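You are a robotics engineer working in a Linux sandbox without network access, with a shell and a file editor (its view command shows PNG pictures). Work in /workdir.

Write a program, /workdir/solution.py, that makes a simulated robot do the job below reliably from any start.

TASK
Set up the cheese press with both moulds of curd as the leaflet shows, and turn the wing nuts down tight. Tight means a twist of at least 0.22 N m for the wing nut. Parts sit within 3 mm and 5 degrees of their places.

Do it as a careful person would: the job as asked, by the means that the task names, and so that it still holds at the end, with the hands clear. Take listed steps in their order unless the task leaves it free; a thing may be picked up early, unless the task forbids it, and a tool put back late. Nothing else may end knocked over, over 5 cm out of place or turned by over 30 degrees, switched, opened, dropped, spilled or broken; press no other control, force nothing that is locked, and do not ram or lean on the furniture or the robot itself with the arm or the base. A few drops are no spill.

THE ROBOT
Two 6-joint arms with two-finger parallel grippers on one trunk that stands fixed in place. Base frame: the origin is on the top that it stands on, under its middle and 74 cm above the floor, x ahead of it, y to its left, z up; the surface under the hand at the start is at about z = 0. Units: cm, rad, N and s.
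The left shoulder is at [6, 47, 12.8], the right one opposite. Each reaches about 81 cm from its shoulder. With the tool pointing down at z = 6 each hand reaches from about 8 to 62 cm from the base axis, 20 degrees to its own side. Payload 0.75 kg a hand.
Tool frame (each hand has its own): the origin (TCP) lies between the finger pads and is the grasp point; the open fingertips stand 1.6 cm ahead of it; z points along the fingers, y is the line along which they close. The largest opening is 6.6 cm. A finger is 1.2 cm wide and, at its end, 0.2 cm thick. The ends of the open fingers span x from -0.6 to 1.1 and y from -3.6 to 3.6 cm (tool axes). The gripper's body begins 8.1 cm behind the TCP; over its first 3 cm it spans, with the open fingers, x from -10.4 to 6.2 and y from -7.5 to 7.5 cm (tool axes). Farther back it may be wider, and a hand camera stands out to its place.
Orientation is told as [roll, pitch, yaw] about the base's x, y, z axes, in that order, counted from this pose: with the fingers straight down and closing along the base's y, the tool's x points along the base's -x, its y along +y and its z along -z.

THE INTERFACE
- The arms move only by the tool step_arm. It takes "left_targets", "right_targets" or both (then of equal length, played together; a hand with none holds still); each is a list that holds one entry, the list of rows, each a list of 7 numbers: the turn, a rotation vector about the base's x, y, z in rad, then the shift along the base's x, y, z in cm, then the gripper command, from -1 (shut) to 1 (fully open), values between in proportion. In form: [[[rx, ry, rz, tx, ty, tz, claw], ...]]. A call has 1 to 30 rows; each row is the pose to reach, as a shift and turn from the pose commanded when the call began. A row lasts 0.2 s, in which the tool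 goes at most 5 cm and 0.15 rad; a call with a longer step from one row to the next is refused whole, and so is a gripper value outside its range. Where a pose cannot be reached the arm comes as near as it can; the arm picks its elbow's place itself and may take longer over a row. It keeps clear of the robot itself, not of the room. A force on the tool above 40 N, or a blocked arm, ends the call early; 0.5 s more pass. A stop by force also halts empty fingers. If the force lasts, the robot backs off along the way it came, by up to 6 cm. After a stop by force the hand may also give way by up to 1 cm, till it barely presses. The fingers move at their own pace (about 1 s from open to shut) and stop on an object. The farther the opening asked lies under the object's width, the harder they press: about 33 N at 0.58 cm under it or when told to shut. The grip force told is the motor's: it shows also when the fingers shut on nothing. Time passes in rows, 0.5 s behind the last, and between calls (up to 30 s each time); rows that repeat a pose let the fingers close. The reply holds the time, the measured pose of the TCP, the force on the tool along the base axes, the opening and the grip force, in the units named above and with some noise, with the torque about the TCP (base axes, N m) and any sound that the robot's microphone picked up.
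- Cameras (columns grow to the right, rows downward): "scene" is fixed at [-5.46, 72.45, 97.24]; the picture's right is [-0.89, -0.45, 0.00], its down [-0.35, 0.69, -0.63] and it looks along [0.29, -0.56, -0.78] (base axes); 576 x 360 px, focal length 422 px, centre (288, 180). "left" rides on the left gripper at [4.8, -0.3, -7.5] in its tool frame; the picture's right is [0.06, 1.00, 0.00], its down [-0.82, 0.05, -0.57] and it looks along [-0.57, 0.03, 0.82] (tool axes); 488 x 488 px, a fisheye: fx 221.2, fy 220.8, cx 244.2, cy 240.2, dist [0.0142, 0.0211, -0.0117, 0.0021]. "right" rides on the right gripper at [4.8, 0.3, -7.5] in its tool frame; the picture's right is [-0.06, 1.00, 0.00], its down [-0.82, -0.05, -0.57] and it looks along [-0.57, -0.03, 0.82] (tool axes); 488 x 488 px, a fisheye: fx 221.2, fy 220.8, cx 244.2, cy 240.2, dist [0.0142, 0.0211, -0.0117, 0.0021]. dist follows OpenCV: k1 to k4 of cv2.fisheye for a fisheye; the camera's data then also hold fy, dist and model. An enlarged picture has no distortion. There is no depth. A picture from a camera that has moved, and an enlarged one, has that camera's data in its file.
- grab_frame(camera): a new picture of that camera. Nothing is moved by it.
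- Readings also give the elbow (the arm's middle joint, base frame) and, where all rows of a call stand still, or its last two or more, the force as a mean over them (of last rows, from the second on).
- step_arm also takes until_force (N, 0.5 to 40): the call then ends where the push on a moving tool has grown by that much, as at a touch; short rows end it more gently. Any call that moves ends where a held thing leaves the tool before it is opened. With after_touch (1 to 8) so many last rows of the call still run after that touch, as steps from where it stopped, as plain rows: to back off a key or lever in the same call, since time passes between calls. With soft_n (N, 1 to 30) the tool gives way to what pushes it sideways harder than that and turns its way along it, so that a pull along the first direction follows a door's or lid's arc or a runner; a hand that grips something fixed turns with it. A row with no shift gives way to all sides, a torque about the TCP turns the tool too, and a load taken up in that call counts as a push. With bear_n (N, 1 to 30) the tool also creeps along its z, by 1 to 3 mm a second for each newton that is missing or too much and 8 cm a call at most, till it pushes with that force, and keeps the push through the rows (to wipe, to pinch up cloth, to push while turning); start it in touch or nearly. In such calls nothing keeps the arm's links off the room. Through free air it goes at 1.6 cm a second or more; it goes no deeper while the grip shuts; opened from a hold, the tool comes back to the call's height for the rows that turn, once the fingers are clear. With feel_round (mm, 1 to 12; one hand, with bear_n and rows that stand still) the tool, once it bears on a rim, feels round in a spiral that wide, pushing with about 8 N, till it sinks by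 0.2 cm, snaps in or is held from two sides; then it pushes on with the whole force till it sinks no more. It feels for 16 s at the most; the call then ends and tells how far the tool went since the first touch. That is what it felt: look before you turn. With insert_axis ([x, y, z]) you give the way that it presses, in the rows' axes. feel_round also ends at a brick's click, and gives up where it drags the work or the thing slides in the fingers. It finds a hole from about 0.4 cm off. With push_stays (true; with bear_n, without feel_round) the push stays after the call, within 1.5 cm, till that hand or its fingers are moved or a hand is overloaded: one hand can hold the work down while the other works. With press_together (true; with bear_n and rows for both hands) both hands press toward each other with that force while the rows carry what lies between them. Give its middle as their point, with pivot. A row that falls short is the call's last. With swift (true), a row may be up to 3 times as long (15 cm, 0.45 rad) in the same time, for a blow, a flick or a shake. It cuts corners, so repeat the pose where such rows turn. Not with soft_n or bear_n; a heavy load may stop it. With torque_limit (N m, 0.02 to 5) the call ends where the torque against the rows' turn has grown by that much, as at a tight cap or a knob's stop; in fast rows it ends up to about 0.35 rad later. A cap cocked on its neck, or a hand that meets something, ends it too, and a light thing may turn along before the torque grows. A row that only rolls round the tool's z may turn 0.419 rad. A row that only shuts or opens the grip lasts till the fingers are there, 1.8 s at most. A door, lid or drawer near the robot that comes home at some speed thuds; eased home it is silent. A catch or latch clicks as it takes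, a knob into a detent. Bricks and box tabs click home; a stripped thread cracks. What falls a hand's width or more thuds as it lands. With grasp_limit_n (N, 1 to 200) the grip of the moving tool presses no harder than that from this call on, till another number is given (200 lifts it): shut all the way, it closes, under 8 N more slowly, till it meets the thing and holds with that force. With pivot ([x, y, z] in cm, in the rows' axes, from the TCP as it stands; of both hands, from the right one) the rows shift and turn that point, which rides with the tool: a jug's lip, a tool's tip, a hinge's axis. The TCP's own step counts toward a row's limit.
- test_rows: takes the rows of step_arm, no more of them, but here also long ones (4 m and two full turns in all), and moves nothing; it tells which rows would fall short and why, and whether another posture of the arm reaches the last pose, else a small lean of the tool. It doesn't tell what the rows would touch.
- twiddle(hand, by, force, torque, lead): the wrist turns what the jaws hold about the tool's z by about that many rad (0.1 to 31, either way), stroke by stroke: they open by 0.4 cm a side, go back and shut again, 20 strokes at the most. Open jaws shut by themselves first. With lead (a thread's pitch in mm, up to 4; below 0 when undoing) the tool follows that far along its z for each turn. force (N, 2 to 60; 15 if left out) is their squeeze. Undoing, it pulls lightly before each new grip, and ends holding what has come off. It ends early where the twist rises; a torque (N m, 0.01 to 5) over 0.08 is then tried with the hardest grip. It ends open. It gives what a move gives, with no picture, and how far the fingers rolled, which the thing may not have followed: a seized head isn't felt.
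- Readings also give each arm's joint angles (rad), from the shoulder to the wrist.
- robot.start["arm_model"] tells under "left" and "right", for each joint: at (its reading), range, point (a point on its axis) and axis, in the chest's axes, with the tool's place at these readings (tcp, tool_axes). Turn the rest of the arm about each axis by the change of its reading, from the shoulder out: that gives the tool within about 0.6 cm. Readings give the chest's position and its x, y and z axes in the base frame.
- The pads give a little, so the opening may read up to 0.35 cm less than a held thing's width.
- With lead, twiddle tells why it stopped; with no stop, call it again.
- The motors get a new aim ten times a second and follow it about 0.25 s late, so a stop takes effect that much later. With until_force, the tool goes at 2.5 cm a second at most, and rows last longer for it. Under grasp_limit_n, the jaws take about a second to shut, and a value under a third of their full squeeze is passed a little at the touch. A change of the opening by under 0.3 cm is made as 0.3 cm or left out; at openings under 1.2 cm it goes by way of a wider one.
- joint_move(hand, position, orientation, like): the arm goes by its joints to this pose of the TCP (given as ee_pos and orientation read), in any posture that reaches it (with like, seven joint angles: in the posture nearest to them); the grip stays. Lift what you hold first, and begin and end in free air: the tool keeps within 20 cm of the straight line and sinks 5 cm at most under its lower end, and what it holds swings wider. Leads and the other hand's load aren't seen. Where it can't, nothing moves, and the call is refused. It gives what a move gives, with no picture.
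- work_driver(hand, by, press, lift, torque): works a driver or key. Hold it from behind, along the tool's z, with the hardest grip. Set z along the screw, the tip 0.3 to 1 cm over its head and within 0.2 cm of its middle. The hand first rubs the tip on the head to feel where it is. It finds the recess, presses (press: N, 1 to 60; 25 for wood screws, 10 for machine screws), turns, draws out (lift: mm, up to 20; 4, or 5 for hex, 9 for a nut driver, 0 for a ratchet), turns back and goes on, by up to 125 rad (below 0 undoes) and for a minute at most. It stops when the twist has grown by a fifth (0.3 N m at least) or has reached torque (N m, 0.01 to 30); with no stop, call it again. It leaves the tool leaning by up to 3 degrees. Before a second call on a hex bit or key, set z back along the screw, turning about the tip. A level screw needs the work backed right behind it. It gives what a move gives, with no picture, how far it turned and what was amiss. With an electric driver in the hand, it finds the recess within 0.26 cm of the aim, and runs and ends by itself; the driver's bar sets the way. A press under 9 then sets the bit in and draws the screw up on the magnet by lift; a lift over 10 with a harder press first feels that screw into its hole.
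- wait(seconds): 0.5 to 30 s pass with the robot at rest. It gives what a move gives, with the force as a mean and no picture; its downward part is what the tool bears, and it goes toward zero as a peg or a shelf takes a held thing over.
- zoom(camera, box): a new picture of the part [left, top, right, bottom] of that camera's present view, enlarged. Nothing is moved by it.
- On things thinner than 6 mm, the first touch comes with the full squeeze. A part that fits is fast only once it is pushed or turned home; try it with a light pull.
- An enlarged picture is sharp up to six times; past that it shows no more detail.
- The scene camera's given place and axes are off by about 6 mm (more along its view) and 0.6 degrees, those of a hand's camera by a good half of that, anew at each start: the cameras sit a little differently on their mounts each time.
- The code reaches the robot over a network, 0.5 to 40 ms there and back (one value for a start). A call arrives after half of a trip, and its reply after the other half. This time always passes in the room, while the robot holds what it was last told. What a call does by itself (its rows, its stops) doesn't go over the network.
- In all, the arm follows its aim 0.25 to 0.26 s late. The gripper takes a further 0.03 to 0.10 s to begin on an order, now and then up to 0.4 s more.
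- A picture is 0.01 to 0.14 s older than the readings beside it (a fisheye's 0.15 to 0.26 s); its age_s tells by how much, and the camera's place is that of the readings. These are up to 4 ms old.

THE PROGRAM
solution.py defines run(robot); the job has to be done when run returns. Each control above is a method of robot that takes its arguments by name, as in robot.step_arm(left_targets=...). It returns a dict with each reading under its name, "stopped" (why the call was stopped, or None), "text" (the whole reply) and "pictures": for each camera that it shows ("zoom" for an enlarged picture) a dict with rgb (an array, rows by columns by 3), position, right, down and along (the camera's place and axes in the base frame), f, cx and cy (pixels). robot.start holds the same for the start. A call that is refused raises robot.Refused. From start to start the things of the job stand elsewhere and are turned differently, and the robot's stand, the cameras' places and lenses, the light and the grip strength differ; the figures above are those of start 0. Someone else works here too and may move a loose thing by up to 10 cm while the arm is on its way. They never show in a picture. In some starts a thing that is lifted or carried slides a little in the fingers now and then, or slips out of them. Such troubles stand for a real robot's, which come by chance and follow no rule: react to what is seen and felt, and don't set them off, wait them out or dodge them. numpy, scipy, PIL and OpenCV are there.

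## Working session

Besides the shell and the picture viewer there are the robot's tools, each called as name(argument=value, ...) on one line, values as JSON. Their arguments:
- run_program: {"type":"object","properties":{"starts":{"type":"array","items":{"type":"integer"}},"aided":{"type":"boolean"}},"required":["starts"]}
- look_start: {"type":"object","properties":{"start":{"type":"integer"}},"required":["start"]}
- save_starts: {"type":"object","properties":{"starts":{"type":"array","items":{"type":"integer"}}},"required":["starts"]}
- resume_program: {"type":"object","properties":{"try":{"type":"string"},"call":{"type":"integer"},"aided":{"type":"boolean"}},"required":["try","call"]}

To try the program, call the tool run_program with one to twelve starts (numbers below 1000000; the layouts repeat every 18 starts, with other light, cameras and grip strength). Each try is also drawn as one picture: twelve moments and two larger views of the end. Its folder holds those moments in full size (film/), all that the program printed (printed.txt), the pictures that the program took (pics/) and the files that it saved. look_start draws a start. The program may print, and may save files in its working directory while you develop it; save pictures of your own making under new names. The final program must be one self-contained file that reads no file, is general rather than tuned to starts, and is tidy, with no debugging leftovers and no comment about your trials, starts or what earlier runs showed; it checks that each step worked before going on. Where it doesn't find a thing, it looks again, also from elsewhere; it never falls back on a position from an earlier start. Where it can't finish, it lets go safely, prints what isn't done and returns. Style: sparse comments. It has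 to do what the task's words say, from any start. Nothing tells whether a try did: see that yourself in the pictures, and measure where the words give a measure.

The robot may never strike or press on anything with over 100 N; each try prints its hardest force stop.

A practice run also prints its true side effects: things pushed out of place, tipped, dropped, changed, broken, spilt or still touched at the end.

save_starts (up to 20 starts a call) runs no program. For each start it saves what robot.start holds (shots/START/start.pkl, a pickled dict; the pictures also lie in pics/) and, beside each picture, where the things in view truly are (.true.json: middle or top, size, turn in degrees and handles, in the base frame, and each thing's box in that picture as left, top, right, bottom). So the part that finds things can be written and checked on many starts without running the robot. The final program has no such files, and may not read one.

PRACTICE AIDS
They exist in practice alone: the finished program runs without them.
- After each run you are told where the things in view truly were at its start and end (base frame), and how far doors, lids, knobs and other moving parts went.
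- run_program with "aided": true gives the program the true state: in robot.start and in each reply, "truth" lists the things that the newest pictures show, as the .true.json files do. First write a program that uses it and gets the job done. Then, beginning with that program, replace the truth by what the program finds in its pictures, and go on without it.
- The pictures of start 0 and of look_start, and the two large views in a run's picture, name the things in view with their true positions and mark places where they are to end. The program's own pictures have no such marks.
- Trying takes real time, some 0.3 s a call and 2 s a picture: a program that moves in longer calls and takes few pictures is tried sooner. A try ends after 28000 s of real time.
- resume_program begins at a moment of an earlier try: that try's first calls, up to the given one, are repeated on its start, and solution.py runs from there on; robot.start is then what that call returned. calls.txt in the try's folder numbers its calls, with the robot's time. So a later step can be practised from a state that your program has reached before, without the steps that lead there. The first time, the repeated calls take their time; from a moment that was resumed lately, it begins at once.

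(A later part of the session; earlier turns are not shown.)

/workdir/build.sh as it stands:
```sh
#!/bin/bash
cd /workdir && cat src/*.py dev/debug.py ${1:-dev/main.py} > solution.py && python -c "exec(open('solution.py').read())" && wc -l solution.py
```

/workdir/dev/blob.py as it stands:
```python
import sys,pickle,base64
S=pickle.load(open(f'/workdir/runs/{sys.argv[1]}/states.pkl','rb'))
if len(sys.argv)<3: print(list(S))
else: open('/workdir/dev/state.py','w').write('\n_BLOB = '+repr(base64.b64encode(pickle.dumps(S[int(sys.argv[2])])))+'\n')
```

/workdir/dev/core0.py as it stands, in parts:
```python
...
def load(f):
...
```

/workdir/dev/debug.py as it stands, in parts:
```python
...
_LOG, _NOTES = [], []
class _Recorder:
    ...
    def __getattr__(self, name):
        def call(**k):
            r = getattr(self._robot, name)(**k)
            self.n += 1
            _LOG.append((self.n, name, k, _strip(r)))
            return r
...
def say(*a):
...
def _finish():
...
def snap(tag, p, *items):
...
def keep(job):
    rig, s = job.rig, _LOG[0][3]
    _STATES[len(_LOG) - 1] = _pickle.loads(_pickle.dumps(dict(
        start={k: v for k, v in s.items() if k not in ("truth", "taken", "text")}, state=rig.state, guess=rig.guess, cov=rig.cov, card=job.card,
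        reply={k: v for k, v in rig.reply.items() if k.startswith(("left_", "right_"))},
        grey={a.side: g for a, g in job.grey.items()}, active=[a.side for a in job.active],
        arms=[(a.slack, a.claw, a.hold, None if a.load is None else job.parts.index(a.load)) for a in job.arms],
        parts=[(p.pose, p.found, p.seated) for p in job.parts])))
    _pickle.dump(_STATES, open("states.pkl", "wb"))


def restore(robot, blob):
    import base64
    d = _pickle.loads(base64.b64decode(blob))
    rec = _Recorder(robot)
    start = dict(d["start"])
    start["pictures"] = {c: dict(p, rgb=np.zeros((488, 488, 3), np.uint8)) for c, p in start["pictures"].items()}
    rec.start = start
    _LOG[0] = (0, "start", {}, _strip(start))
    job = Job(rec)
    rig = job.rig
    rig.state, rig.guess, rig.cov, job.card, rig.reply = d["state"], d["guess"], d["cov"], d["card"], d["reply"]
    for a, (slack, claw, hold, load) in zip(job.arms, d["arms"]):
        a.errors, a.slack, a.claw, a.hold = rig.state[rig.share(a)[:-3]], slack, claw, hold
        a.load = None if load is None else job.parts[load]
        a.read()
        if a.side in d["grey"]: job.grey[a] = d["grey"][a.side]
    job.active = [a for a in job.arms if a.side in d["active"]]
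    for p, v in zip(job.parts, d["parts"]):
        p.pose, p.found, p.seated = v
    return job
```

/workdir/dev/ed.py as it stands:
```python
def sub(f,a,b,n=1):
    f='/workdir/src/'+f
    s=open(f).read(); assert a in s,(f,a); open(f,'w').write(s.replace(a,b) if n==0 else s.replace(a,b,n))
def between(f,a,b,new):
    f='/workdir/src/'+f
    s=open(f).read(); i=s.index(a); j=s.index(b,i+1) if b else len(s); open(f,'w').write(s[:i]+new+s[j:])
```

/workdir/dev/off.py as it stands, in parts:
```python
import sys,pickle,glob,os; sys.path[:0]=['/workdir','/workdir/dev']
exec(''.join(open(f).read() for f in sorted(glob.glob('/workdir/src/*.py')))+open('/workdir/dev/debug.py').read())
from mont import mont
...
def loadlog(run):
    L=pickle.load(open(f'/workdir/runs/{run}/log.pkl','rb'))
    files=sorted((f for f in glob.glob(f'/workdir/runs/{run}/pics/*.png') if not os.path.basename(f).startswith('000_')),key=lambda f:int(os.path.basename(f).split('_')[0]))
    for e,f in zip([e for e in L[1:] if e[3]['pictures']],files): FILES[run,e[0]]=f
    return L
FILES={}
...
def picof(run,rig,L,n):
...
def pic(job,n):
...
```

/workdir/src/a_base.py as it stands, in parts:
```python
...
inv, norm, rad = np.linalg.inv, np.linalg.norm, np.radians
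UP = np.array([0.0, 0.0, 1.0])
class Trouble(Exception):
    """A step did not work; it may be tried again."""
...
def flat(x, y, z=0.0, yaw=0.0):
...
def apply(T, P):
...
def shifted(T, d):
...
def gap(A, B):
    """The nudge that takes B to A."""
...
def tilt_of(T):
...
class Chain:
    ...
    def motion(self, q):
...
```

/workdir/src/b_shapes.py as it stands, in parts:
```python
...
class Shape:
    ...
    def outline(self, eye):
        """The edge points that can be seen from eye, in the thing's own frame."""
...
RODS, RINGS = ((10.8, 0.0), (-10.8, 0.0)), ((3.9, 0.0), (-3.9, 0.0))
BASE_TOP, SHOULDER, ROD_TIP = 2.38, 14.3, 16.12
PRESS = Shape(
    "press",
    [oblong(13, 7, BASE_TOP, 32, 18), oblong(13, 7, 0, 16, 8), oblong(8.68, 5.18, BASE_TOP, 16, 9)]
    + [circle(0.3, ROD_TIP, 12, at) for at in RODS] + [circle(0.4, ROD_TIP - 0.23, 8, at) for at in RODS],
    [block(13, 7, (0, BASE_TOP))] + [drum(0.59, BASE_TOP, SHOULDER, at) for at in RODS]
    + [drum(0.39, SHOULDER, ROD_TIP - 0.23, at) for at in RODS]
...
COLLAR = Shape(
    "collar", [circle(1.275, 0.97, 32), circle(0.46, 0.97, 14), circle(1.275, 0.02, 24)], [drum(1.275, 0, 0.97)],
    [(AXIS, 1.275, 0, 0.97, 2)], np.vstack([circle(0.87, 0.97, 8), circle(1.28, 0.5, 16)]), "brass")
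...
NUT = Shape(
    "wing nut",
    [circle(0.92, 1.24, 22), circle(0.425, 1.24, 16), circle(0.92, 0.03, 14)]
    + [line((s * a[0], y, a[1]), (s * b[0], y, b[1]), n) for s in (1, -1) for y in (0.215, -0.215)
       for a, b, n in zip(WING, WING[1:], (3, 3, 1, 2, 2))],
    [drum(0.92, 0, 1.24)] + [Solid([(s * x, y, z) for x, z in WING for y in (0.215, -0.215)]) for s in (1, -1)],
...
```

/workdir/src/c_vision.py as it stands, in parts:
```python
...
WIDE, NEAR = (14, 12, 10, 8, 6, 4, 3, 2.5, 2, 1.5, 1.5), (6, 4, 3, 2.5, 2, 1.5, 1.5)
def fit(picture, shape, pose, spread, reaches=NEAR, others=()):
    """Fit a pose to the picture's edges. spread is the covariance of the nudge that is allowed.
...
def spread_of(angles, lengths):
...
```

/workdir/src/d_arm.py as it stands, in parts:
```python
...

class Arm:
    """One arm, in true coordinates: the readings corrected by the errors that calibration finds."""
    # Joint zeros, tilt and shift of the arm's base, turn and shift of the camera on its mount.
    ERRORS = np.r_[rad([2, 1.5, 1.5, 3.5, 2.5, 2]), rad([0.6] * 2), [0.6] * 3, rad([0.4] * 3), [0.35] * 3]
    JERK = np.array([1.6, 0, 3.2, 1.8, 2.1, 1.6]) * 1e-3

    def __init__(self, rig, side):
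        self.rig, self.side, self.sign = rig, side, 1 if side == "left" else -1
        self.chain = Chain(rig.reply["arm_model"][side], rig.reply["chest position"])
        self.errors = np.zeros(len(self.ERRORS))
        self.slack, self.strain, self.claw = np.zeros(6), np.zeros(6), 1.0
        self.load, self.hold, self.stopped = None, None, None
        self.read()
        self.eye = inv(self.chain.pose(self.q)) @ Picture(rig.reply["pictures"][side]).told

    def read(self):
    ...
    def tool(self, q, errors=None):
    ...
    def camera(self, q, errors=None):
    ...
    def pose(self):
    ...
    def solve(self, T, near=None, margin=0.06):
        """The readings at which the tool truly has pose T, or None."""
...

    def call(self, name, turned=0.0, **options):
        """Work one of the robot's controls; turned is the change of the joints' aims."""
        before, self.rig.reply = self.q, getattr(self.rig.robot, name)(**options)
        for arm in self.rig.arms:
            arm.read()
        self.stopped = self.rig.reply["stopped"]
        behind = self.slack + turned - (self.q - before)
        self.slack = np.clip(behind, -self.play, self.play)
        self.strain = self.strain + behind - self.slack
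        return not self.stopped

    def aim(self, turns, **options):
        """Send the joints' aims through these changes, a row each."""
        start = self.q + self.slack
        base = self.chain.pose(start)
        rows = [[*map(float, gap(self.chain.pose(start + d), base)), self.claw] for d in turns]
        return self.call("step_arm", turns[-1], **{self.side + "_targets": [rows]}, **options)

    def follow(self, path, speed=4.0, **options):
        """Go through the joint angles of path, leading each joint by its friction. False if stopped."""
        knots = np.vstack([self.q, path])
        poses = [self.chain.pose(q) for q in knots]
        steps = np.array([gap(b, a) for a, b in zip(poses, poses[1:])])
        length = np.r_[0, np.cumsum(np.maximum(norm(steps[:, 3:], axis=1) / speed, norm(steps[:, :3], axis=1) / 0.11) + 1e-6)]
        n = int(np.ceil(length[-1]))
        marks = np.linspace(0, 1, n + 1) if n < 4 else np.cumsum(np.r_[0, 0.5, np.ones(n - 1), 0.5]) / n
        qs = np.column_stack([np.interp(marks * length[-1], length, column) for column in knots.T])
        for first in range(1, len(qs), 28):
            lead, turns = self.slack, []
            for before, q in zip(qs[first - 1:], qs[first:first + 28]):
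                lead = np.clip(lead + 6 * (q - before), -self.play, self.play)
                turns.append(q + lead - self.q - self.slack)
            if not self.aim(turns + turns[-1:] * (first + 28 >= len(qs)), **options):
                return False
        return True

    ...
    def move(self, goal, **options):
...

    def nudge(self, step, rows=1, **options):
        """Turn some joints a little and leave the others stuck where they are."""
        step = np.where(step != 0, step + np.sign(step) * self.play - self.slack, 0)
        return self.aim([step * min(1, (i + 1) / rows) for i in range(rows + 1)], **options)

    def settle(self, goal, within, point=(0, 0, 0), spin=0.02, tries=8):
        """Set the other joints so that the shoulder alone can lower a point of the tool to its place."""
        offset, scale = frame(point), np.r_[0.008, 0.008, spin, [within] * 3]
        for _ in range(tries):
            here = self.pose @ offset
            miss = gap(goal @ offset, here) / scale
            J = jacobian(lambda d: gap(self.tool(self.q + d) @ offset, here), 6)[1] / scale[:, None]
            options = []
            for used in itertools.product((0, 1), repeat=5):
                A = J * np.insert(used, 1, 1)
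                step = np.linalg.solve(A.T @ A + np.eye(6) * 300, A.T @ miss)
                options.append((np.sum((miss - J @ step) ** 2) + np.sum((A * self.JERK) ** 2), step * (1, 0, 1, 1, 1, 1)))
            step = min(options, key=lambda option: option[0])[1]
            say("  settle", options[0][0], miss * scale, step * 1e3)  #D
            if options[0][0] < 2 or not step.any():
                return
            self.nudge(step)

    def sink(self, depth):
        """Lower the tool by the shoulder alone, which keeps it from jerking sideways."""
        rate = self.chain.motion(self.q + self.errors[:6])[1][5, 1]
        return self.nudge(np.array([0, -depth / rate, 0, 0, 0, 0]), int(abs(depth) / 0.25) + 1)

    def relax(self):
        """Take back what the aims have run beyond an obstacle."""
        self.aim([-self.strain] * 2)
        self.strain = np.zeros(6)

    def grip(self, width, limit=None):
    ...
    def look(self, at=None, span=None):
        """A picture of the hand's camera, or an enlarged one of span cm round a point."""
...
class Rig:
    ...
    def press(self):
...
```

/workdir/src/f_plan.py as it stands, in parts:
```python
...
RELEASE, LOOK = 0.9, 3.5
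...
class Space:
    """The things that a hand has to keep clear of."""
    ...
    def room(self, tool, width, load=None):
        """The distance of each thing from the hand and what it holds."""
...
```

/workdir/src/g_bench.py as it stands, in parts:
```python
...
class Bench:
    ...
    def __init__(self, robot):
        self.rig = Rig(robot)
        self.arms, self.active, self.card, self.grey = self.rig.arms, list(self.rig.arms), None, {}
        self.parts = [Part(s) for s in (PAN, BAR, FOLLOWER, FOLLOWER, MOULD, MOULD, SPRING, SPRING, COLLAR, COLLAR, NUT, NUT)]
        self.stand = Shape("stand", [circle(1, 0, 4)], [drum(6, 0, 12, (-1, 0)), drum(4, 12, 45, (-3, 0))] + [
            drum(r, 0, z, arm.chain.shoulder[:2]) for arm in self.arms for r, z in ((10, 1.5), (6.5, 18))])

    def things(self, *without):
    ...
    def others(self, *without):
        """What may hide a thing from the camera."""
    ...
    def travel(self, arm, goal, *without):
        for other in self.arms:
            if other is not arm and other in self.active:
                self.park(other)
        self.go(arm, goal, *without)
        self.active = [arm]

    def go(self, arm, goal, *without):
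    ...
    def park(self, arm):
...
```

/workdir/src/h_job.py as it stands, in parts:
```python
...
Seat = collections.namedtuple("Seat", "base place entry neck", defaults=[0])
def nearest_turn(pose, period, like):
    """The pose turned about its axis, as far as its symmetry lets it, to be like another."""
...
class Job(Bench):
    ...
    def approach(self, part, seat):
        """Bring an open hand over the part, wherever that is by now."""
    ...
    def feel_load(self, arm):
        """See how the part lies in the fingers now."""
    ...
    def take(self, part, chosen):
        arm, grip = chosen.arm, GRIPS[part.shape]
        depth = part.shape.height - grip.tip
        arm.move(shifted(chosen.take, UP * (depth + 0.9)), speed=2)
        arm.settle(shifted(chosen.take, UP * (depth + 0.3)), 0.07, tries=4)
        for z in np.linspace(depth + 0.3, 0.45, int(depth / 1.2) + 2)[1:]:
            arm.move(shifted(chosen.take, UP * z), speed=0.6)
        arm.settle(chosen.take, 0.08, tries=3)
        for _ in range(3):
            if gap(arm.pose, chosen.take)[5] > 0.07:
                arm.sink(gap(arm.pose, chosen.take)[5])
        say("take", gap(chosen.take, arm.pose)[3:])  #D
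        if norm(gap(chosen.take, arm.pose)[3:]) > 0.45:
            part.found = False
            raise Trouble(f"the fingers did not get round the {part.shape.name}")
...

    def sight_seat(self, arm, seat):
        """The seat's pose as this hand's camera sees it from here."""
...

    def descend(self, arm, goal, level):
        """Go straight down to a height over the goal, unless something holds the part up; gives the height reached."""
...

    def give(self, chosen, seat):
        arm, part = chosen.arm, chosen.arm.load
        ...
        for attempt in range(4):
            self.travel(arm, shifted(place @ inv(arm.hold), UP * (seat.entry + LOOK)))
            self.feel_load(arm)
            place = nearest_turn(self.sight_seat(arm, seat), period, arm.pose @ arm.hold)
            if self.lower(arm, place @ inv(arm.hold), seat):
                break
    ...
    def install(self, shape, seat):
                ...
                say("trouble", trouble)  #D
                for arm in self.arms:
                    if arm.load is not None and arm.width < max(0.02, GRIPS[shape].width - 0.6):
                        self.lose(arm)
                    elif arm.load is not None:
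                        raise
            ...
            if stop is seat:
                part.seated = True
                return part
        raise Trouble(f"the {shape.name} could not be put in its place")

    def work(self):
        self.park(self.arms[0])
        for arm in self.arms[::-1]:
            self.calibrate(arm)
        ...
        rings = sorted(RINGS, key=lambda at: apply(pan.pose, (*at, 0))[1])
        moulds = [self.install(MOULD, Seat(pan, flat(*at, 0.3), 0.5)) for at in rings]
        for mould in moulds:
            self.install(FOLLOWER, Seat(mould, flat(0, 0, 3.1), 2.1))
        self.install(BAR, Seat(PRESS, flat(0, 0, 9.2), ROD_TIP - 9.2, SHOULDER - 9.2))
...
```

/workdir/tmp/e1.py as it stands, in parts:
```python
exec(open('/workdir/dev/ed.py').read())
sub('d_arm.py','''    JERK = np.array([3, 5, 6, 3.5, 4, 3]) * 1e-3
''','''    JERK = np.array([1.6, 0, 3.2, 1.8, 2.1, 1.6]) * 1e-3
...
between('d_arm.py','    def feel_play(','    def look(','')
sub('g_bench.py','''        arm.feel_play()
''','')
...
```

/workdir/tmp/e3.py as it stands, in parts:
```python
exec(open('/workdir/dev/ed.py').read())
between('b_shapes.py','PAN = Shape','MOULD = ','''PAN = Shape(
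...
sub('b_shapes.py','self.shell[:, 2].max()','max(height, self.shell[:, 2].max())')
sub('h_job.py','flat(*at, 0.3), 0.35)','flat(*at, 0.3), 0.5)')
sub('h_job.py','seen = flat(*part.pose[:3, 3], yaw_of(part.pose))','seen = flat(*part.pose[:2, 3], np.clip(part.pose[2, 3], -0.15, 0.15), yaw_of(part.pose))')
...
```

```bash
cd /workdir && cat > tmp/e4.py <<'E'
exec(open('/workdir/dev/ed.py').read())
between('d_arm.py','    def nudge(','    def settle(','''    def leverage(self, q):
        """How far the tool sinks for a turn of the shoulder."""
        return -self.chain.motion(q + self.errors[:6])[1][5, 1]

    def sink(self, depth):
        """Lower the tool by the shoulder alone, which keeps it from jerking sideways."""
        return self.follow([self.q + SHOULDER_JOINT * depth / self.leverage(self.q)], speed=0.3)

    def poise(self, goal, height):
        """Go to where the shoulder alone has that far to lower the tool to goal."""
        q = self.solve(goal, self.q, 0.0)
        if q is None:
            raise Trouble("a pose is out of reach")
        self.move(self.tool(q - SHOULDER_JOINT * height / self.leverage(q)), speed=0.6)

''')
between('d_arm.py','    def sink(self, depth):\n        """Lower the tool by the shoulder alone, which keeps it from jerking sideways."""\n        rate','    def relax(','')
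sub('d_arm.py','self.nudge(step)','self.follow([self.q + step])')
sub('d_arm.py','step * (1, 0, 1, 1, 1, 1)','step * (1 - SHOULDER_JOINT)')
sub('d_arm.py','class Arm:','SHOULDER_JOINT = np.eye(6)[1]\n\n\nclass Arm:')
sub('d_arm.py','''        self.strain = self.strain + behind - self.slack
''','''        self.strain = self.strain + behind - self.slack
        if self.stopped:
            self.slack, self.strain = self.play * (0, 1, 1, 0, 0, 0), np.zeros(6)
''')
sub('d_arm.py','''    def relax(self):''','''    def height_over(self, goal):
        return self.pose[2, 3] - goal[2, 3]

    def relax(self):''')
between('h_job.py','        arm.move(shifted(chosen.take, UP * (depth + 0.9))','        say("take"','''        arm.move(shifted(chosen.take, UP * (depth + 1.5)), speed=1.5)
        for z in np.linspace(depth + 0.6, 1.2, int(depth / 1.2) + 1):
            arm.move(shifted(chosen.take, UP * z), speed=0.6)
        arm.poise(chosen.take, 0.45)
        arm.settle(chosen.take, 0.08, tries=3)
        for _ in range(3):
            if arm.height_over(chosen.take) > 0.08:
                arm.sink(arm.height_over(chosen.take))
''')
between('h_job.py','    def descend(','    def give(','''    def descend(self, arm, goal, neck, near):
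        """Go down till the part rests; above the neck it is steered, below that it is left to be guided."""
        behind = 0.0
        while -0.3 < (height := arm.height_over(goal)) and behind < (0.8 if height > near else 0.3):
            drop = np.clip(height / 2, 0.25, 0.55)
            T = shifted(goal, UP * (height - drop)) if 0 < neck < height else shifted(arm.pose, -UP * drop)
            going = arm.move(T, speed=0.3)
            behind = max(0.0, behind + drop + arm.height_over(goal) - height)
            say("  down", behind, apply(arm.pose, arm.hold[:3, 3]) - apply(goal, arm.hold[:3, 3]), arm.force, arm.stopped or "")  #D
            if not going:
                break
        return arm.height_over(goal) < near

    def lower(self, arm, goal, seat):
        """Bring the part down into its seat, feeling for it if need be; True if it got there."""
        shape, foot, entry = arm.load.shape, arm.hold[:3, 3], shifted(goal, UP * seat.entry)
        arm.move(shifted(entry, UP * 1.8), speed=1.5)
        arm.poise(entry, 0.75)
        if seat.base is not None:
            arm.settle(entry, 0.05, foot, 0.05 / shape.radius if shape.period and shape is not NUT else 0.03)
        arm.strain = np.zeros(6)
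        arm.sink(arm.height_over(entry) + min(0.25, seat.entry))
        say("entry", seat.entry, np.degrees(gap(arm.pose, goal)[:3]), apply(arm.pose, foot) - apply(goal, foot), arm.force)  #D
        near = min(0.6, seat.entry / 2) or 0.6
        for _ in range(2):
            if self.descend(arm, goal, seat.neck, near) or seat.base is None:
                return True
            arm.relax()
            arm.aim([np.zeros(6)] * 2, bear_n=8, feel_round=4, insert_axis=[0, 0, -1])
            say("felt", arm.stopped, apply(arm.pose, foot) - apply(goal, foot), arm.force)  #D
        return arm.height_over(goal) < near

    def vantage(self, arm, hover):
        """A pose near hover from which a large load hides little of the press."""
        lens, space, shape = self.rig.lenses[arm.side], Space(self.things()), arm.load.shape

        def seen(T):
            q = arm.solve(T)
            if q is None or space.room(T, arm.width, (shape, arm.hold)).min() < 1.5:
                return -1
            lens.pose = arm.camera(q)
            return len(lens.outline(PRESS, self.rig.press, [(T @ arm.hold, shape.solids), *self.others(PRESS)]))

        aside = [shifted(hover, self.rig.press[:3, 1] * y + UP * z) for z in (0, 3) for y in (5, -5)]
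        return max([hover] + aside, key=seen)

''')
sub('h_job.py','''            self.travel(arm, shifted(place @ inv(arm.hold), UP * (seat.entry + LOOK)))
            self.feel_load(arm)
            place = nearest_turn(self.sight_seat(arm, seat), period, arm.pose @ arm.hold)
''','''            hover = shifted(place @ inv(arm.hold), UP * (seat.entry + LOOK))
            lookout = self.vantage(arm, hover) if shape.radius > 4 and seat.base is PRESS else hover
            self.travel(arm, lookout)
            self.feel_load(arm)
            place = nearest_turn(self.sight_seat(arm, seat), period, arm.pose @ arm.hold)
            if lookout is not hover:
                arm.move(shifted(place @ inv(arm.hold), UP * (seat.entry + LOOK)), speed=2)
''')
sub('h_job.py','flat(*at, 0.3), 0.5)','flat(*at, 0.4), 0.4)')
sub('h_job.py','flat(0, 0, 3.1), 2.1)','flat(0, 0, 3), 2.2)')
sub('h_job.py','''                part.seated = True
''','''                part.seated = True
                keep(self)  #D
''')
E
python tmp/e4.py && python dev/blob.py 014_start0 557 && cat > dev/c5.py <<'E'


def tr(job, name="wing nut"):
    return [(t["centre"], t["yaw"], t["tilt"]) for t in job.rig.reply.get("truth", []) if t["name"] == name and t["centre"][2] > 5]


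def run(robot):
    job = restore(robot, _BLOB)
    try:
        at = min(RODS, key=lambda at: apply(job.rig.press, (*at, 0))[1])
        seat = Seat(PRESS, flat(*at, 15.3), ROD_TIP - 15.3)
        part = job.parts[-1]
        chosen, stop = job.approach(part, seat)
        job.take(part, chosen)
        arm = chosen.arm
        place = chosen.give @ chosen.hold
        job.travel(arm, shifted(place @ inv(arm.hold), UP * (seat.entry + LOOK)))
        job.feel_load(arm)
        place = nearest_turn(job.sight_seat(arm, seat), None, arm.pose @ arm.hold)
        goal = place @ inv(arm.hold)
        say("hold", arm.hold, "q", arm.q)
        foot, entry = arm.hold[:3, 3], shifted(goal, UP * seat.entry)
        arm.move(shifted(entry, UP * 1.8), speed=1.5)
        arm.poise(entry, 0.75)
        arm.settle(entry, 0.04, foot, 0.03)
        arm.strain = np.zeros(6)
        for _ in range(5):
            arm.sink(0.35)
            say("sink", apply(arm.pose, foot) - apply(goal, foot), arm.force, tr(job))
        snap("on", arm.look(apply(arm.pose, foot), 6))
        keep(job)
        arm.relax()
        for _ in range(3):
            arm.call("twiddle", hand=arm.side, by=6.3, force=15, lead=1.25, torque=0.1)
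            say(job.rig.reply["text"].split("chest axes")[-1], [l for l in job.rig.reply["text"].split("\n") if not l.startswith(("left_", "right_", "chest"))], apply(arm.pose, foot) - apply(goal, foot), arm.q, arm.width, tr(job))
            snap("tw", arm.look(apply(arm.pose, foot), 6))
    except Trouble as t:
        say("TROUBLE", t)
    finally:
        _finish()
E
cat dev/state.py dev/c5.py > tmp/m.py; ./build.sh tmp/m.py
```

```text
1524 solution.py
```

resume_program(try="014_start0", call=557, aided=true)

```text
start 0: the program ran to its end; ended at 881 s after 36 calls; force stops 0; side effects: none; picture: runs/015_start0/film.png
truly, at the start (base frame, cm): whey pan middle [8.5, 16.8, 1.2], turned -119.0 degrees; press bar middle [39.6, -27.9, 1.0], turned -117.0 degrees; cheese mould middle [40.9, 9.5, 2.6], turned -82.0 degrees; follower middle [32.0, 40.7, 2.0], turned -88.0 degrees; press spring middle [15.0, -23.0, 1.5], turned -104.0 degrees; spring collar middle [7.4, -18.5, 0.5], turned -107.0 degrees; cheese mould middle [26.7, 29.3, 2.6], turned -77.0 degrees; follower middle [21.6, 46.3, 2.0], turned -92.0 degrees; press spring middle [24.3, -23.1, 1.5], turned -100.0 degrees; spring collar middle [25.7, -32.0, 0.5], turned -130.0 degrees; wing nut middle [14.4, -35.8, 1.3], turned -85.0 degrees; wing nut middle [20.9, -42.4, 1.3], turned -88.0 degrees; leaflet middle [50.7, 38.3, 13.3], turned -96.0 degrees; water jug middle [63.0, -50.0, 10.5], turned -75.0 degrees
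truly, at the end (base frame, cm): whey pan middle [24.9, 0.1, 3.0], turned -90.0 degrees; press bar middle [25.0, -0.1, 10.2], turned -90.0 degrees; cheese mould middle [24.9, -3.7, 4.8], turned -50.0 degrees; follower middle [24.8, -3.7, 7.2], turned -161.0 degrees; press spring middle [25.0, 10.8, 12.7], turned 86.0 degrees; spring collar middle [25.0, -10.8, 14.8], turned -120.0 degrees; cheese mould middle [24.8, 4.0, 4.8], turned -7.0 degrees; follower middle [24.8, 4.0, 7.2], turned -37.0 degrees; press spring middle [25.0, -10.8, 12.7], turned -83.0 degrees; spring collar middle [25.0, 10.8, 14.8], turned 37.0 degrees; wing nut middle [14.4, -35.8, 1.3], turned -85.0 degrees; wing nut middle [25.0, -10.8, 17.1], turned -11.0 degrees; leaflet middle [50.7, 38.3, 13.3], turned -96.0 degrees
```

```bash
cd /workdir && cat runs/015_start0/notes.txt | cut -c1-700; tail -12 runs/015_start0/calls.txt; python mont.py tmp/a.png 4 0.8 runs/015_start0/s*.jpg
```

```text
[0] plan wing nut right 1.01 lean 0.00  [ 21.78 -42.18   2.53] [ 25.61 -10.55  17.76]
[6] confirm wing nut [ 21.78 -42.12   0.05] 91.96 0.58 0.77
[10]   settle 1.83 [-0.    0.02  0.01 -0.09  0.03 -0.3 ] [ 3.16  0.    0.    0.   -3.74 -4.62]
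[11] take [0.1  0.1  0.15]
[14] hold wing nut 4.29 0.80 80 [ 0.05 -0.04  0.02] [-0.02 -0.   -0.05]
[17] hold wing nut 4.29 0.80 80 [ 0.13 -0.22  0.01] [-0.   -0.   -0.01]
[18] seat press 0.82 117 [ 0.01  0.06 -0.17]
[19]  close 0.97 58 [0.01 0.02 0.03]
[19] hold [[-0.01 -1.    0.01 -0.12]
 [-1.    0.01  0.   -0.01]
 [-0.   -0.01 -1.    2.25]
 [ 0.    0.    0.    1.  ]] q [ 1.05  0.19  1.38  0.04  1.63 -0.26]
[21]   settle 4.86 [-0.01  0.01 -0.   -0.07  0.03 -0.49] [0.   0.   0.   3.13 2.21 0.  ]
[22]   settle 15.89 [-0.01  0.   -0.    0.15  0.13 -0.51] [ 0.    0.    0.   -3.28 -6.16  1.35]
[23]   settle 1.25 [-0.01  0.01  0.01  0.02  0.09 -0.54] [ 0.   0.   0.   0.   0.  -5.4]
[24] sink [ 0.01 -0.06  1.16] [-1.7 -2.6  2. ] [([25.0, -10.7, 17.4], -16.0, 4)]
[25] sink [-0.01 -0.15  1.04] [-0.9 -3.9  4.4] [([25.0, -10.8, 17.2], -16.0, 0)]
[26] sink [-0.01 -0.15  1.04] [-2.  -4.7  9.9] [([25.0, -10.8, 17.2], -16.0, 0)]
[27] sink [-0.02 -0.16  1.04] [-2.2 -4.7 11.8] [([25.0, -10.8, 17.2], -16.0, 0)]
[28] sink [-0.02 -0.16  1.03] [-3.5 -9.2 15.5] [([25.0, -10.8, 17.2], -16.0, 0)]
[31] : [[1.0, 0.0, 0.0], [0.0, 1.0, 0.0], [0.0, 0.0, 1.0]]
fingers rolled: 3.176
strokes: 3
stopped: the grip shut on nothing ['time_s: 747.6', 'fingers rolled: 3.176', 'strokes: 3', 'stopped: the grip shut on nothing'] [-0.05 -0.15 -0.02] [1.06 0.2  1.49 0.03 1.52 0.23] 1.77 [([25.0, -10.8, 17.2], -163.0, 0)]
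[33] : [[1.0, 0.0, 0.0], [0.0, 1.0, 0.0], [0.0, 0.0, 1.0]]
fingers rolled: 0.244
strokes: 2
stopped: the twist at the wrist rose to the torque asked for ['time_s: 783.8', 'fingers rolled: 0.244', 'strokes: 2', 'stopped: the twist at the wrist rose to the torque asked for'] [-0.24 -0.31 -0.27] [1.06 0.2  1.5  0.04 1.52 0.44] 6.61 [([25.0, -10.8, 17.2], -171.0, 0)]
[35] : [[1.0, 0.0, 0.0], [0.0, 1.0, 0.0], [0.0, 0.0, 1.0]]
fingers rolled: 3.543
strokes: 6
stopped: the twist at the wrist rose to the torque asked for ['time_s: 880.5', 'fingers rolled: 3.543', 'strokes: 6', 'stopped: the twist at the wrist rose to the torque asked for'] [-0.06 -0.09 -0.45] [ 1.05  0.21  1.49  0.05  1.5  -2.31] 6.61 [([25.0, -10.8, 17.1], -11.0, 0)]
582 685.2 s step_arm
583 686.3 s step_arm
584 687.4 s step_arm
585 688.5 s step_arm
586 688.5 s zoom
587 689.5 s step_arm
588 747.6 s twiddle
589 747.7 s zoom
590 783.8 s twiddle
591 783.8 s zoom
592 880.5 s twiddle
593 880.5 s zoom
```

View /workdir/tmp/a.png

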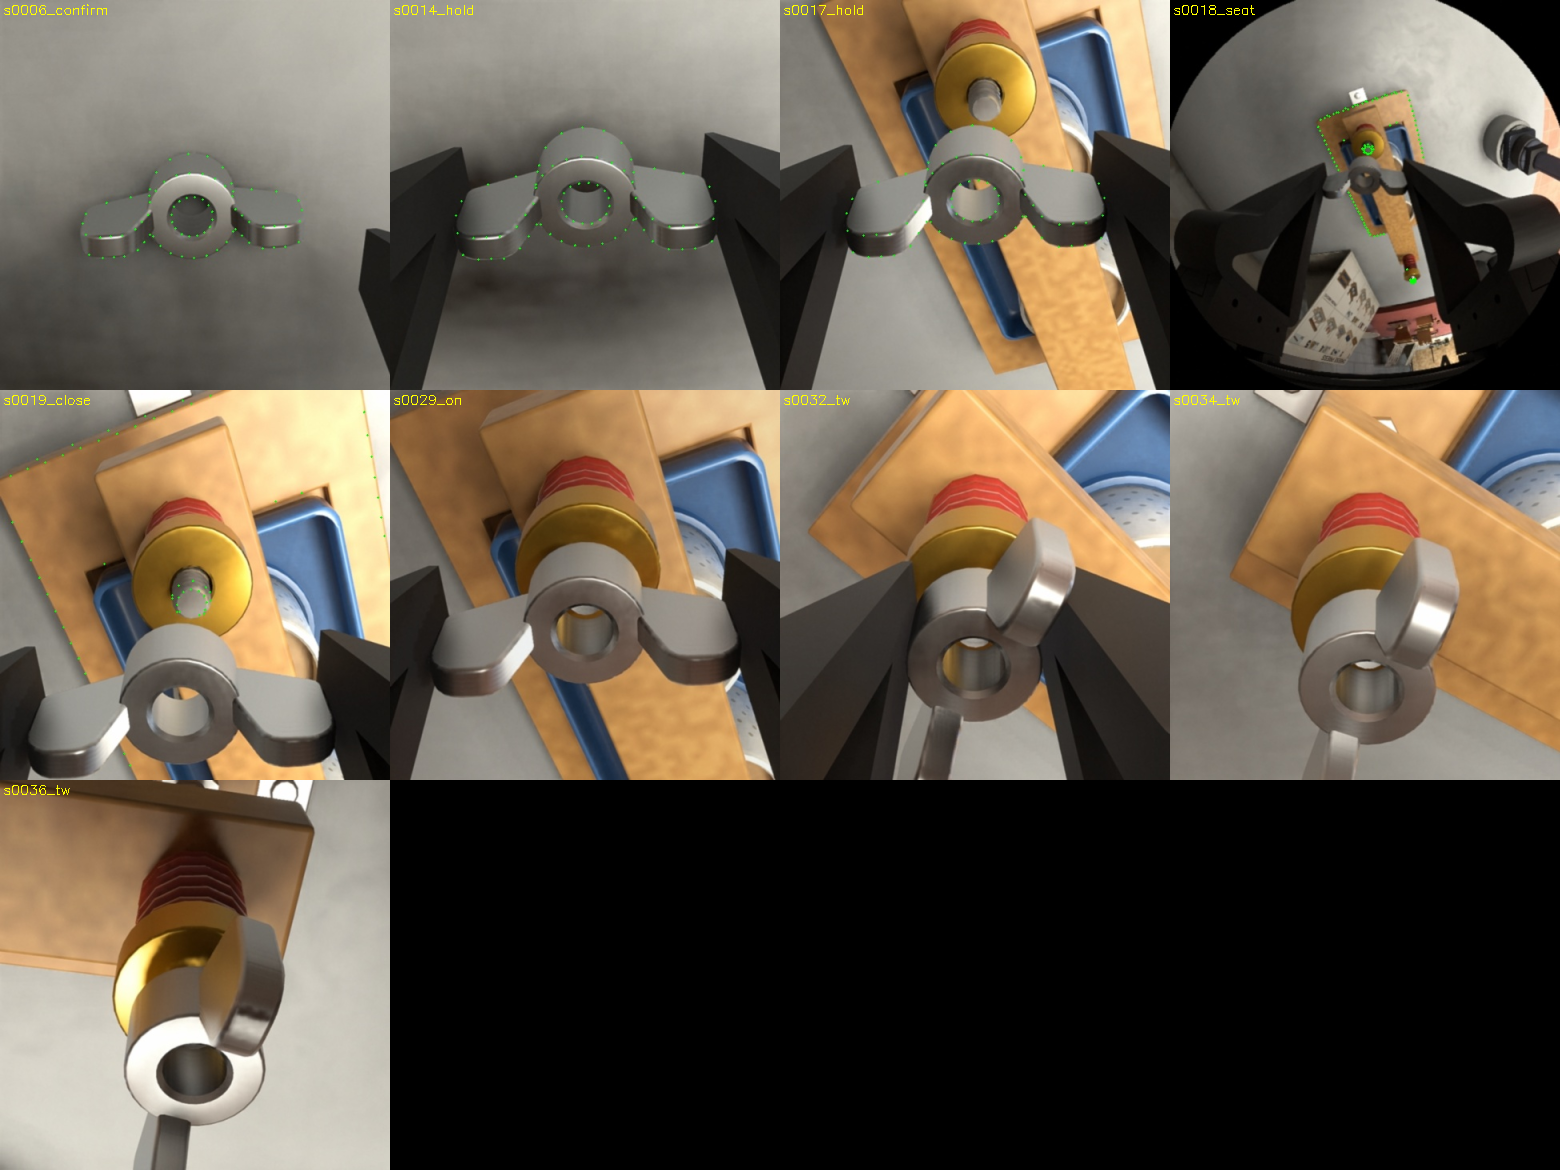

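```bash
cd /workdir && ls runs/015_start0/pics | tail -22 | tr '\n' ' '; cat >> dev/off.py <<'E'
def jobat(run,n):
    import base64
    S=pickle.load(open(f'/workdir/runs/{run}/states.pkl','rb'))
    class R: start={'pictures':{}}; Refused=Exception
    _LOG[:]=[]
    job=restore(R,base64.b64encode(pickle.dumps(S[n]))); job.L=loadlog(run); job.run=run
    job.pic=lambda k: picof(run,job.rig,job.L,k)
    return job
E
cat > tmp/k.py <<'E'
exec(open('/workdir/dev/off.py').read())
np.set_printoptions(precision=3)
job=jobat('015_start0',29); arm=job.arms[1]
print([t for t in job.L[28][3]['truth'] if t['name']=='wing nut'])
col=job.rig.press@flat(*min(RODS, key=lambda at: apply(job.rig.press, (*at, 0))[1]),14.3)
for n in (17,19,29):
    p=job.pic(n); nut=p.tool@arm.hold
    a=fit(p,NUT,nut,spread_of(2,.3),WIDE); b=fit(p,COLLAR,col,spread_of((.3,.3,.01),.3),WIDE,[(nut,NUT.solids)])
    print(n,'nut',a[0][:3,3],(a[0]-nut)[:3,3],a[2:],np.sqrt(np.diag(a[1]))[3:],'collar',b[0][:3,3],b[2:],np.sqrt(np.diag(b[1]))[3:])
print(col[:3,3])
E
python tmp/k.py
```

```text
607_zoom.json 607_zoom.png 612_right.json 612_right.png 613_zoom.json 613_zoom.png 621_zoom.json 621_zoom.png 624_zoom.json 624_zoom.png 625_right.json 625_right.png 626_zoom.json 626_zoom.png 637_zoom.json 637_zoom.png 641_zoom.json 641_zoom.png 643_zoom.json 643_zoom.png 646_zoom.json 646_zoom.png [{'name': 'wing nut', 'centre': [14.4, -35.8, 1.3], 'size': [4.4, 1.8, 2.5], 'yaw': -85.0, 'tilt': 0, 'foot_top_z': [0.0, 2.5]}, {'name': 'wing nut', 'centre': [25.0, -10.8, 17.2], 'size': [4.4, 1.8, 2.5], 'yaw': -16.0, 'tilt': 0, 'foot_top_z': [16.0, 18.5]}]
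17 nut [ 25.886 -10.388  18.986] [0.003 0.022 0.046] (np.float64(0.8875), 80) [0.011 0.014 0.03 ] collar [ 25.652 -10.497  14.323] (np.float64(0.018518518518518517), 54) [0.242 0.202 0.283]
19 nut [ 25.892 -10.421  18.823] [-0.007 -0.01  -0.117] (np.float64(0.43037974683544306), 79) [0.012 0.024 0.045] collar [ 25.499 -10.677  14.114] (np.float64(0.44642857142857145), 56) [0.011 0.026 0.086]
29 nut [ 25.58  -10.546  16.463] [-0.017  0.026  0.306] (np.float64(0.2564102564102564), 78) [0.017 0.028 0.046] collar [ 25.613 -10.306  14.15 ] (np.float64(0.375), 32) [0.02  0.038 0.118]
[ 25.61  -10.547  14.3  ]
```

```bash
cd /workdir && python - <<'E'
s=open('dev/off.py').read()
s=s.replace("    for e,f in zip([e for e in L[1:] if e[3]['pictures']],files): FILES[run,e[0]]=f","    shots=[e for e in L[1:] if e[3]['pictures']]\n    for e,f in zip(shots[::-1],files[::-1]): FILES[run,e[0]]=f")
open('dev/off.py','w').write(s)
E
ls runs/015_start0/pics/*.png | wc -l; python tmp/k.py
```

```text
11
[{'name': 'wing nut', 'centre': [14.4, -35.8, 1.3], 'size': [4.4, 1.8, 2.5], 'yaw': -85.0, 'tilt': 0, 'foot_top_z': [0.0, 2.5]}, {'name': 'wing nut', 'centre': [25.0, -10.8, 17.2], 'size': [4.4, 1.8, 2.5], 'yaw': -16.0, 'tilt': 0, 'foot_top_z': [16.0, 18.5]}]
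17 nut [ 25.885 -10.408  18.935] [ 0.002  0.001 -0.004] (np.float64(0.7625), 80) [0.014 0.014 0.029] collar [ 25.579 -10.528  14.268] (np.float64(0.8545454545454545), 55) [0.008 0.015 0.053]
19 nut [ 25.907 -10.408  18.91 ] [ 0.008  0.003 -0.03 ] (np.float64(0.7692307692307693), 78) [0.012 0.012 0.024] collar [ 25.587 -10.556  14.344] (np.float64(0.8363636363636363), 55) [0.008 0.016 0.058]
29 nut [ 25.595 -10.564  16.112] [-0.002  0.009 -0.046] (np.float64(0.75), 80) [0.011 0.012 0.024] collar [ 25.56  -10.576  14.464] (np.float64(0.8125), 32) [0.009 0.019 0.066]
[ 25.61  -10.547  14.3  ]
```

```bash
cd /workdir && cat > tmp/e5.py <<'E'
exec(open('/workdir/dev/ed.py').read())
between('d_arm.py','    def call(','    def follow(','''    def call(self, name, turned=0.0, **options):
        """Work one of the robot's controls; turned is the change of the joints' aims. False if it was stopped."""
        try:
            before, self.rig.reply = self.q, getattr(self.rig.robot, name)(**options)
        except self.rig.robot.Refused as refusal:
            raise Trouble(f"the robot refused a move: {refusal}") from None
        for arm in self.rig.arms:
            arm.read()
        self.stopped, self.aimed = self.rig.reply["stopped"], self.aimed + turned
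        behind = self.slack + turned - (self.q - before)
        self.slack = np.clip(behind, -self.play, self.play)
        self.strain = self.strain + behind - self.slack
        if self.stopped:
            self.aimed, self.slack, self.strain = self.q, self.play * (0, 1, 1, 0, 0, 0), np.zeros(6)
        return not self.stopped

    def wake(self):
        """Command the pose that is read, so that the joints' aims are known."""
        self.aimed, self.slack = self.q, self.play * (0, 1, 1, 0, 0, 0)
        self.call("joint_move", hand=self.side, **{name: list(self.rig.reply[f"{self.side}_{key}"]) for name, key in (
            ("position", "ee_pos"), ("orientation", "orientation"), ("like", "joint angles"))})

    def aim(self, turns, **options):
        """Send the joints' aims through these changes, a row each."""
        base = self.chain.pose(self.aimed)
        rows = [[*map(float, gap(self.chain.pose(self.aimed + d), base)), self.claw] for d in turns]
        return self.call("step_arm", turns[-1], **{self.side + "_targets": [rows]}, **options)

''')
sub('d_arm.py','''        self.read()
        self.eye''','''        self.read()
        self.aimed = self.q
        self.eye''')
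sub('d_arm.py','speed=4.0','speed=3.6')
sub('d_arm.py','/ 0.11)','/ 0.105)')
sub('g_bench.py','''        self.go(arm, goal, *without)
        self.active = [arm]
''','''        if arm not in self.active:
            arm.wake()
        self.active = [arm]
        self.go(arm, goal, *without)
''')
sub('g_bench.py','self.rig.arms, list(self.rig.arms), None','self.rig.arms, [], None')
sub('h_job.py','''        self.park(self.arms[0])
''','''        for arm in self.arms:
            arm.wake()
            self.park(arm)
''')
E
python tmp/e5.py && python - <<'E'
s=open('/workdir/dev/debug.py').read()
s=s.replace("arms=[(a.slack,","aimed=[a.aimed for a in job.arms], arms=[(a.slack,")
s=s.replace("        a.read()\n","        a.read()\n        a.aimed = d['aimed'][job.arms.index(a)] if 'aimed' in d else a.q\n")
s=s.replace("    job.active = [a for a in job.arms if a.side in d[\"active\"]]","    job.active = [a for a in job.arms if a.side in d[\"active\"]]")
open('/workdir/dev/debug.py','w').write(s)
s=open('/workdir/dev/c5.py').read()
i=s.index("        for _ in range(5):\n            arm.sink"); j=s.index("    except Trouble")
s=s[:i]+'''        for _ in range(5):
            z = arm.height_over(goal); arm.sink(0.35)
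            say("sink", apply(arm.pose, foot) - apply(goal, foot), arm.force, arm.strain * 1e3, tr(job))
            if arm.strain[1] > 0.011: break
        W = np.eye(6)[5] * np.sign(-arm.chain.motion(arm.q)[1][2, 5])
        say("W", W, "lag", (arm.aimed - arm.q) * 1e3)
        def rep(tag): say(tag, "q6", arm.q[5], apply(arm.pose, foot) - apply(goal, foot), "tilt %.1f" % (180 - np.degrees(tilt_of(arm.pose))), arm.width, arm.force, arm.torque, arm.stopped or "", tr(job))
        arm.follow([arm.q + W * (2.8 - arm.q @ W)], torque_limit=0.15); rep("first")
        arm.relax(); rep("relax")
        for k in range(14):
            arm.grip(5.6); rep("open")
            arm.follow([arm.q - W * np.pi]); rep("back")
            arm.grip(0, 20); rep("shut")
            if k >= 8: keep(job)
            if not arm.follow([arm.q + W * np.pi], torque_limit=0.12): break
            rep("turn")
        rep("stop")
        keep(job)
        for k in range(10):
            arm.aim([W * 0.04, W * 0.04, W * 0.04]); rep("creep")
            if abs(arm.torque[2]) > 0.3: break
        snap("tw", arm.look(apply(arm.pose, foot), 6))
'''+s[j:]
s=s.replace("        at = min(RODS","        job.arms[0].wake()\n        at = min(RODS")
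open('/workdir/dev/c5.py','w').write(s)
E
cat dev/state.py dev/c5.py > tmp/m.py; ./build.sh tmp/m.py
```

```text
1551 solution.py
```

resume_program(try="014_start0", call=557, aided=true)

```text
start 0: the program ran to its end; ended at 871 s after 92 calls; force stops 0; side effects: none; picture: runs/016_start0/film.png
truly, at the start (base frame, cm): whey pan middle [8.5, 16.8, 1.2], turned -119.0 degrees; press bar middle [39.6, -27.9, 1.0], turned -117.0 degrees; cheese mould middle [40.9, 9.5, 2.6], turned -82.0 degrees; follower middle [32.0, 40.7, 2.0], turned -88.0 degrees; press spring middle [15.0, -23.0, 1.5], turned -104.0 degrees; spring collar middle [7.4, -18.5, 0.5], turned -107.0 degrees; cheese mould middle [26.7, 29.3, 2.6], turned -77.0 degrees; follower middle [21.6, 46.3, 2.0], turned -92.0 degrees; press spring middle [24.3, -23.1, 1.5], turned -100.0 degrees; spring collar middle [25.7, -32.0, 0.5], turned -130.0 degrees; wing nut middle [14.4, -35.8, 1.3], turned -85.0 degrees; wing nut middle [20.9, -42.4, 1.3], turned -88.0 degrees; leaflet middle [50.7, 38.3, 13.3], turned -96.0 degrees; water jug middle [63.0, -50.0, 10.5], turned -75.0 degrees
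truly, at the end (base frame, cm): whey pan middle [24.9, 0.1, 3.0], turned -90.0 degrees; press bar middle [25.0, -0.1, 10.2], turned -90.0 degrees; cheese mould middle [24.9, -3.7, 4.8], turned -50.0 degrees; follower middle [24.8, -3.7, 7.2], turned -161.0 degrees; press spring middle [25.0, 10.8, 12.7], turned 86.0 degrees; spring collar middle [25.0, -10.8, 14.8], turned -105.0 degrees; cheese mould middle [24.8, 4.0, 4.8], turned -7.0 degrees; follower middle [24.8, 4.0, 7.2], turned -37.0 degrees; press spring middle [25.0, -10.8, 12.7], turned -83.0 degrees; spring collar middle [25.0, 10.8, 14.8], turned 37.0 degrees; wing nut middle [14.4, -35.8, 1.3], turned -85.0 degrees; wing nut middle [25.0, -10.8, 16.7], turned 164.0 degrees; leaflet middle [50.7, 38.3, 13.3], turned -96.0 degrees
```

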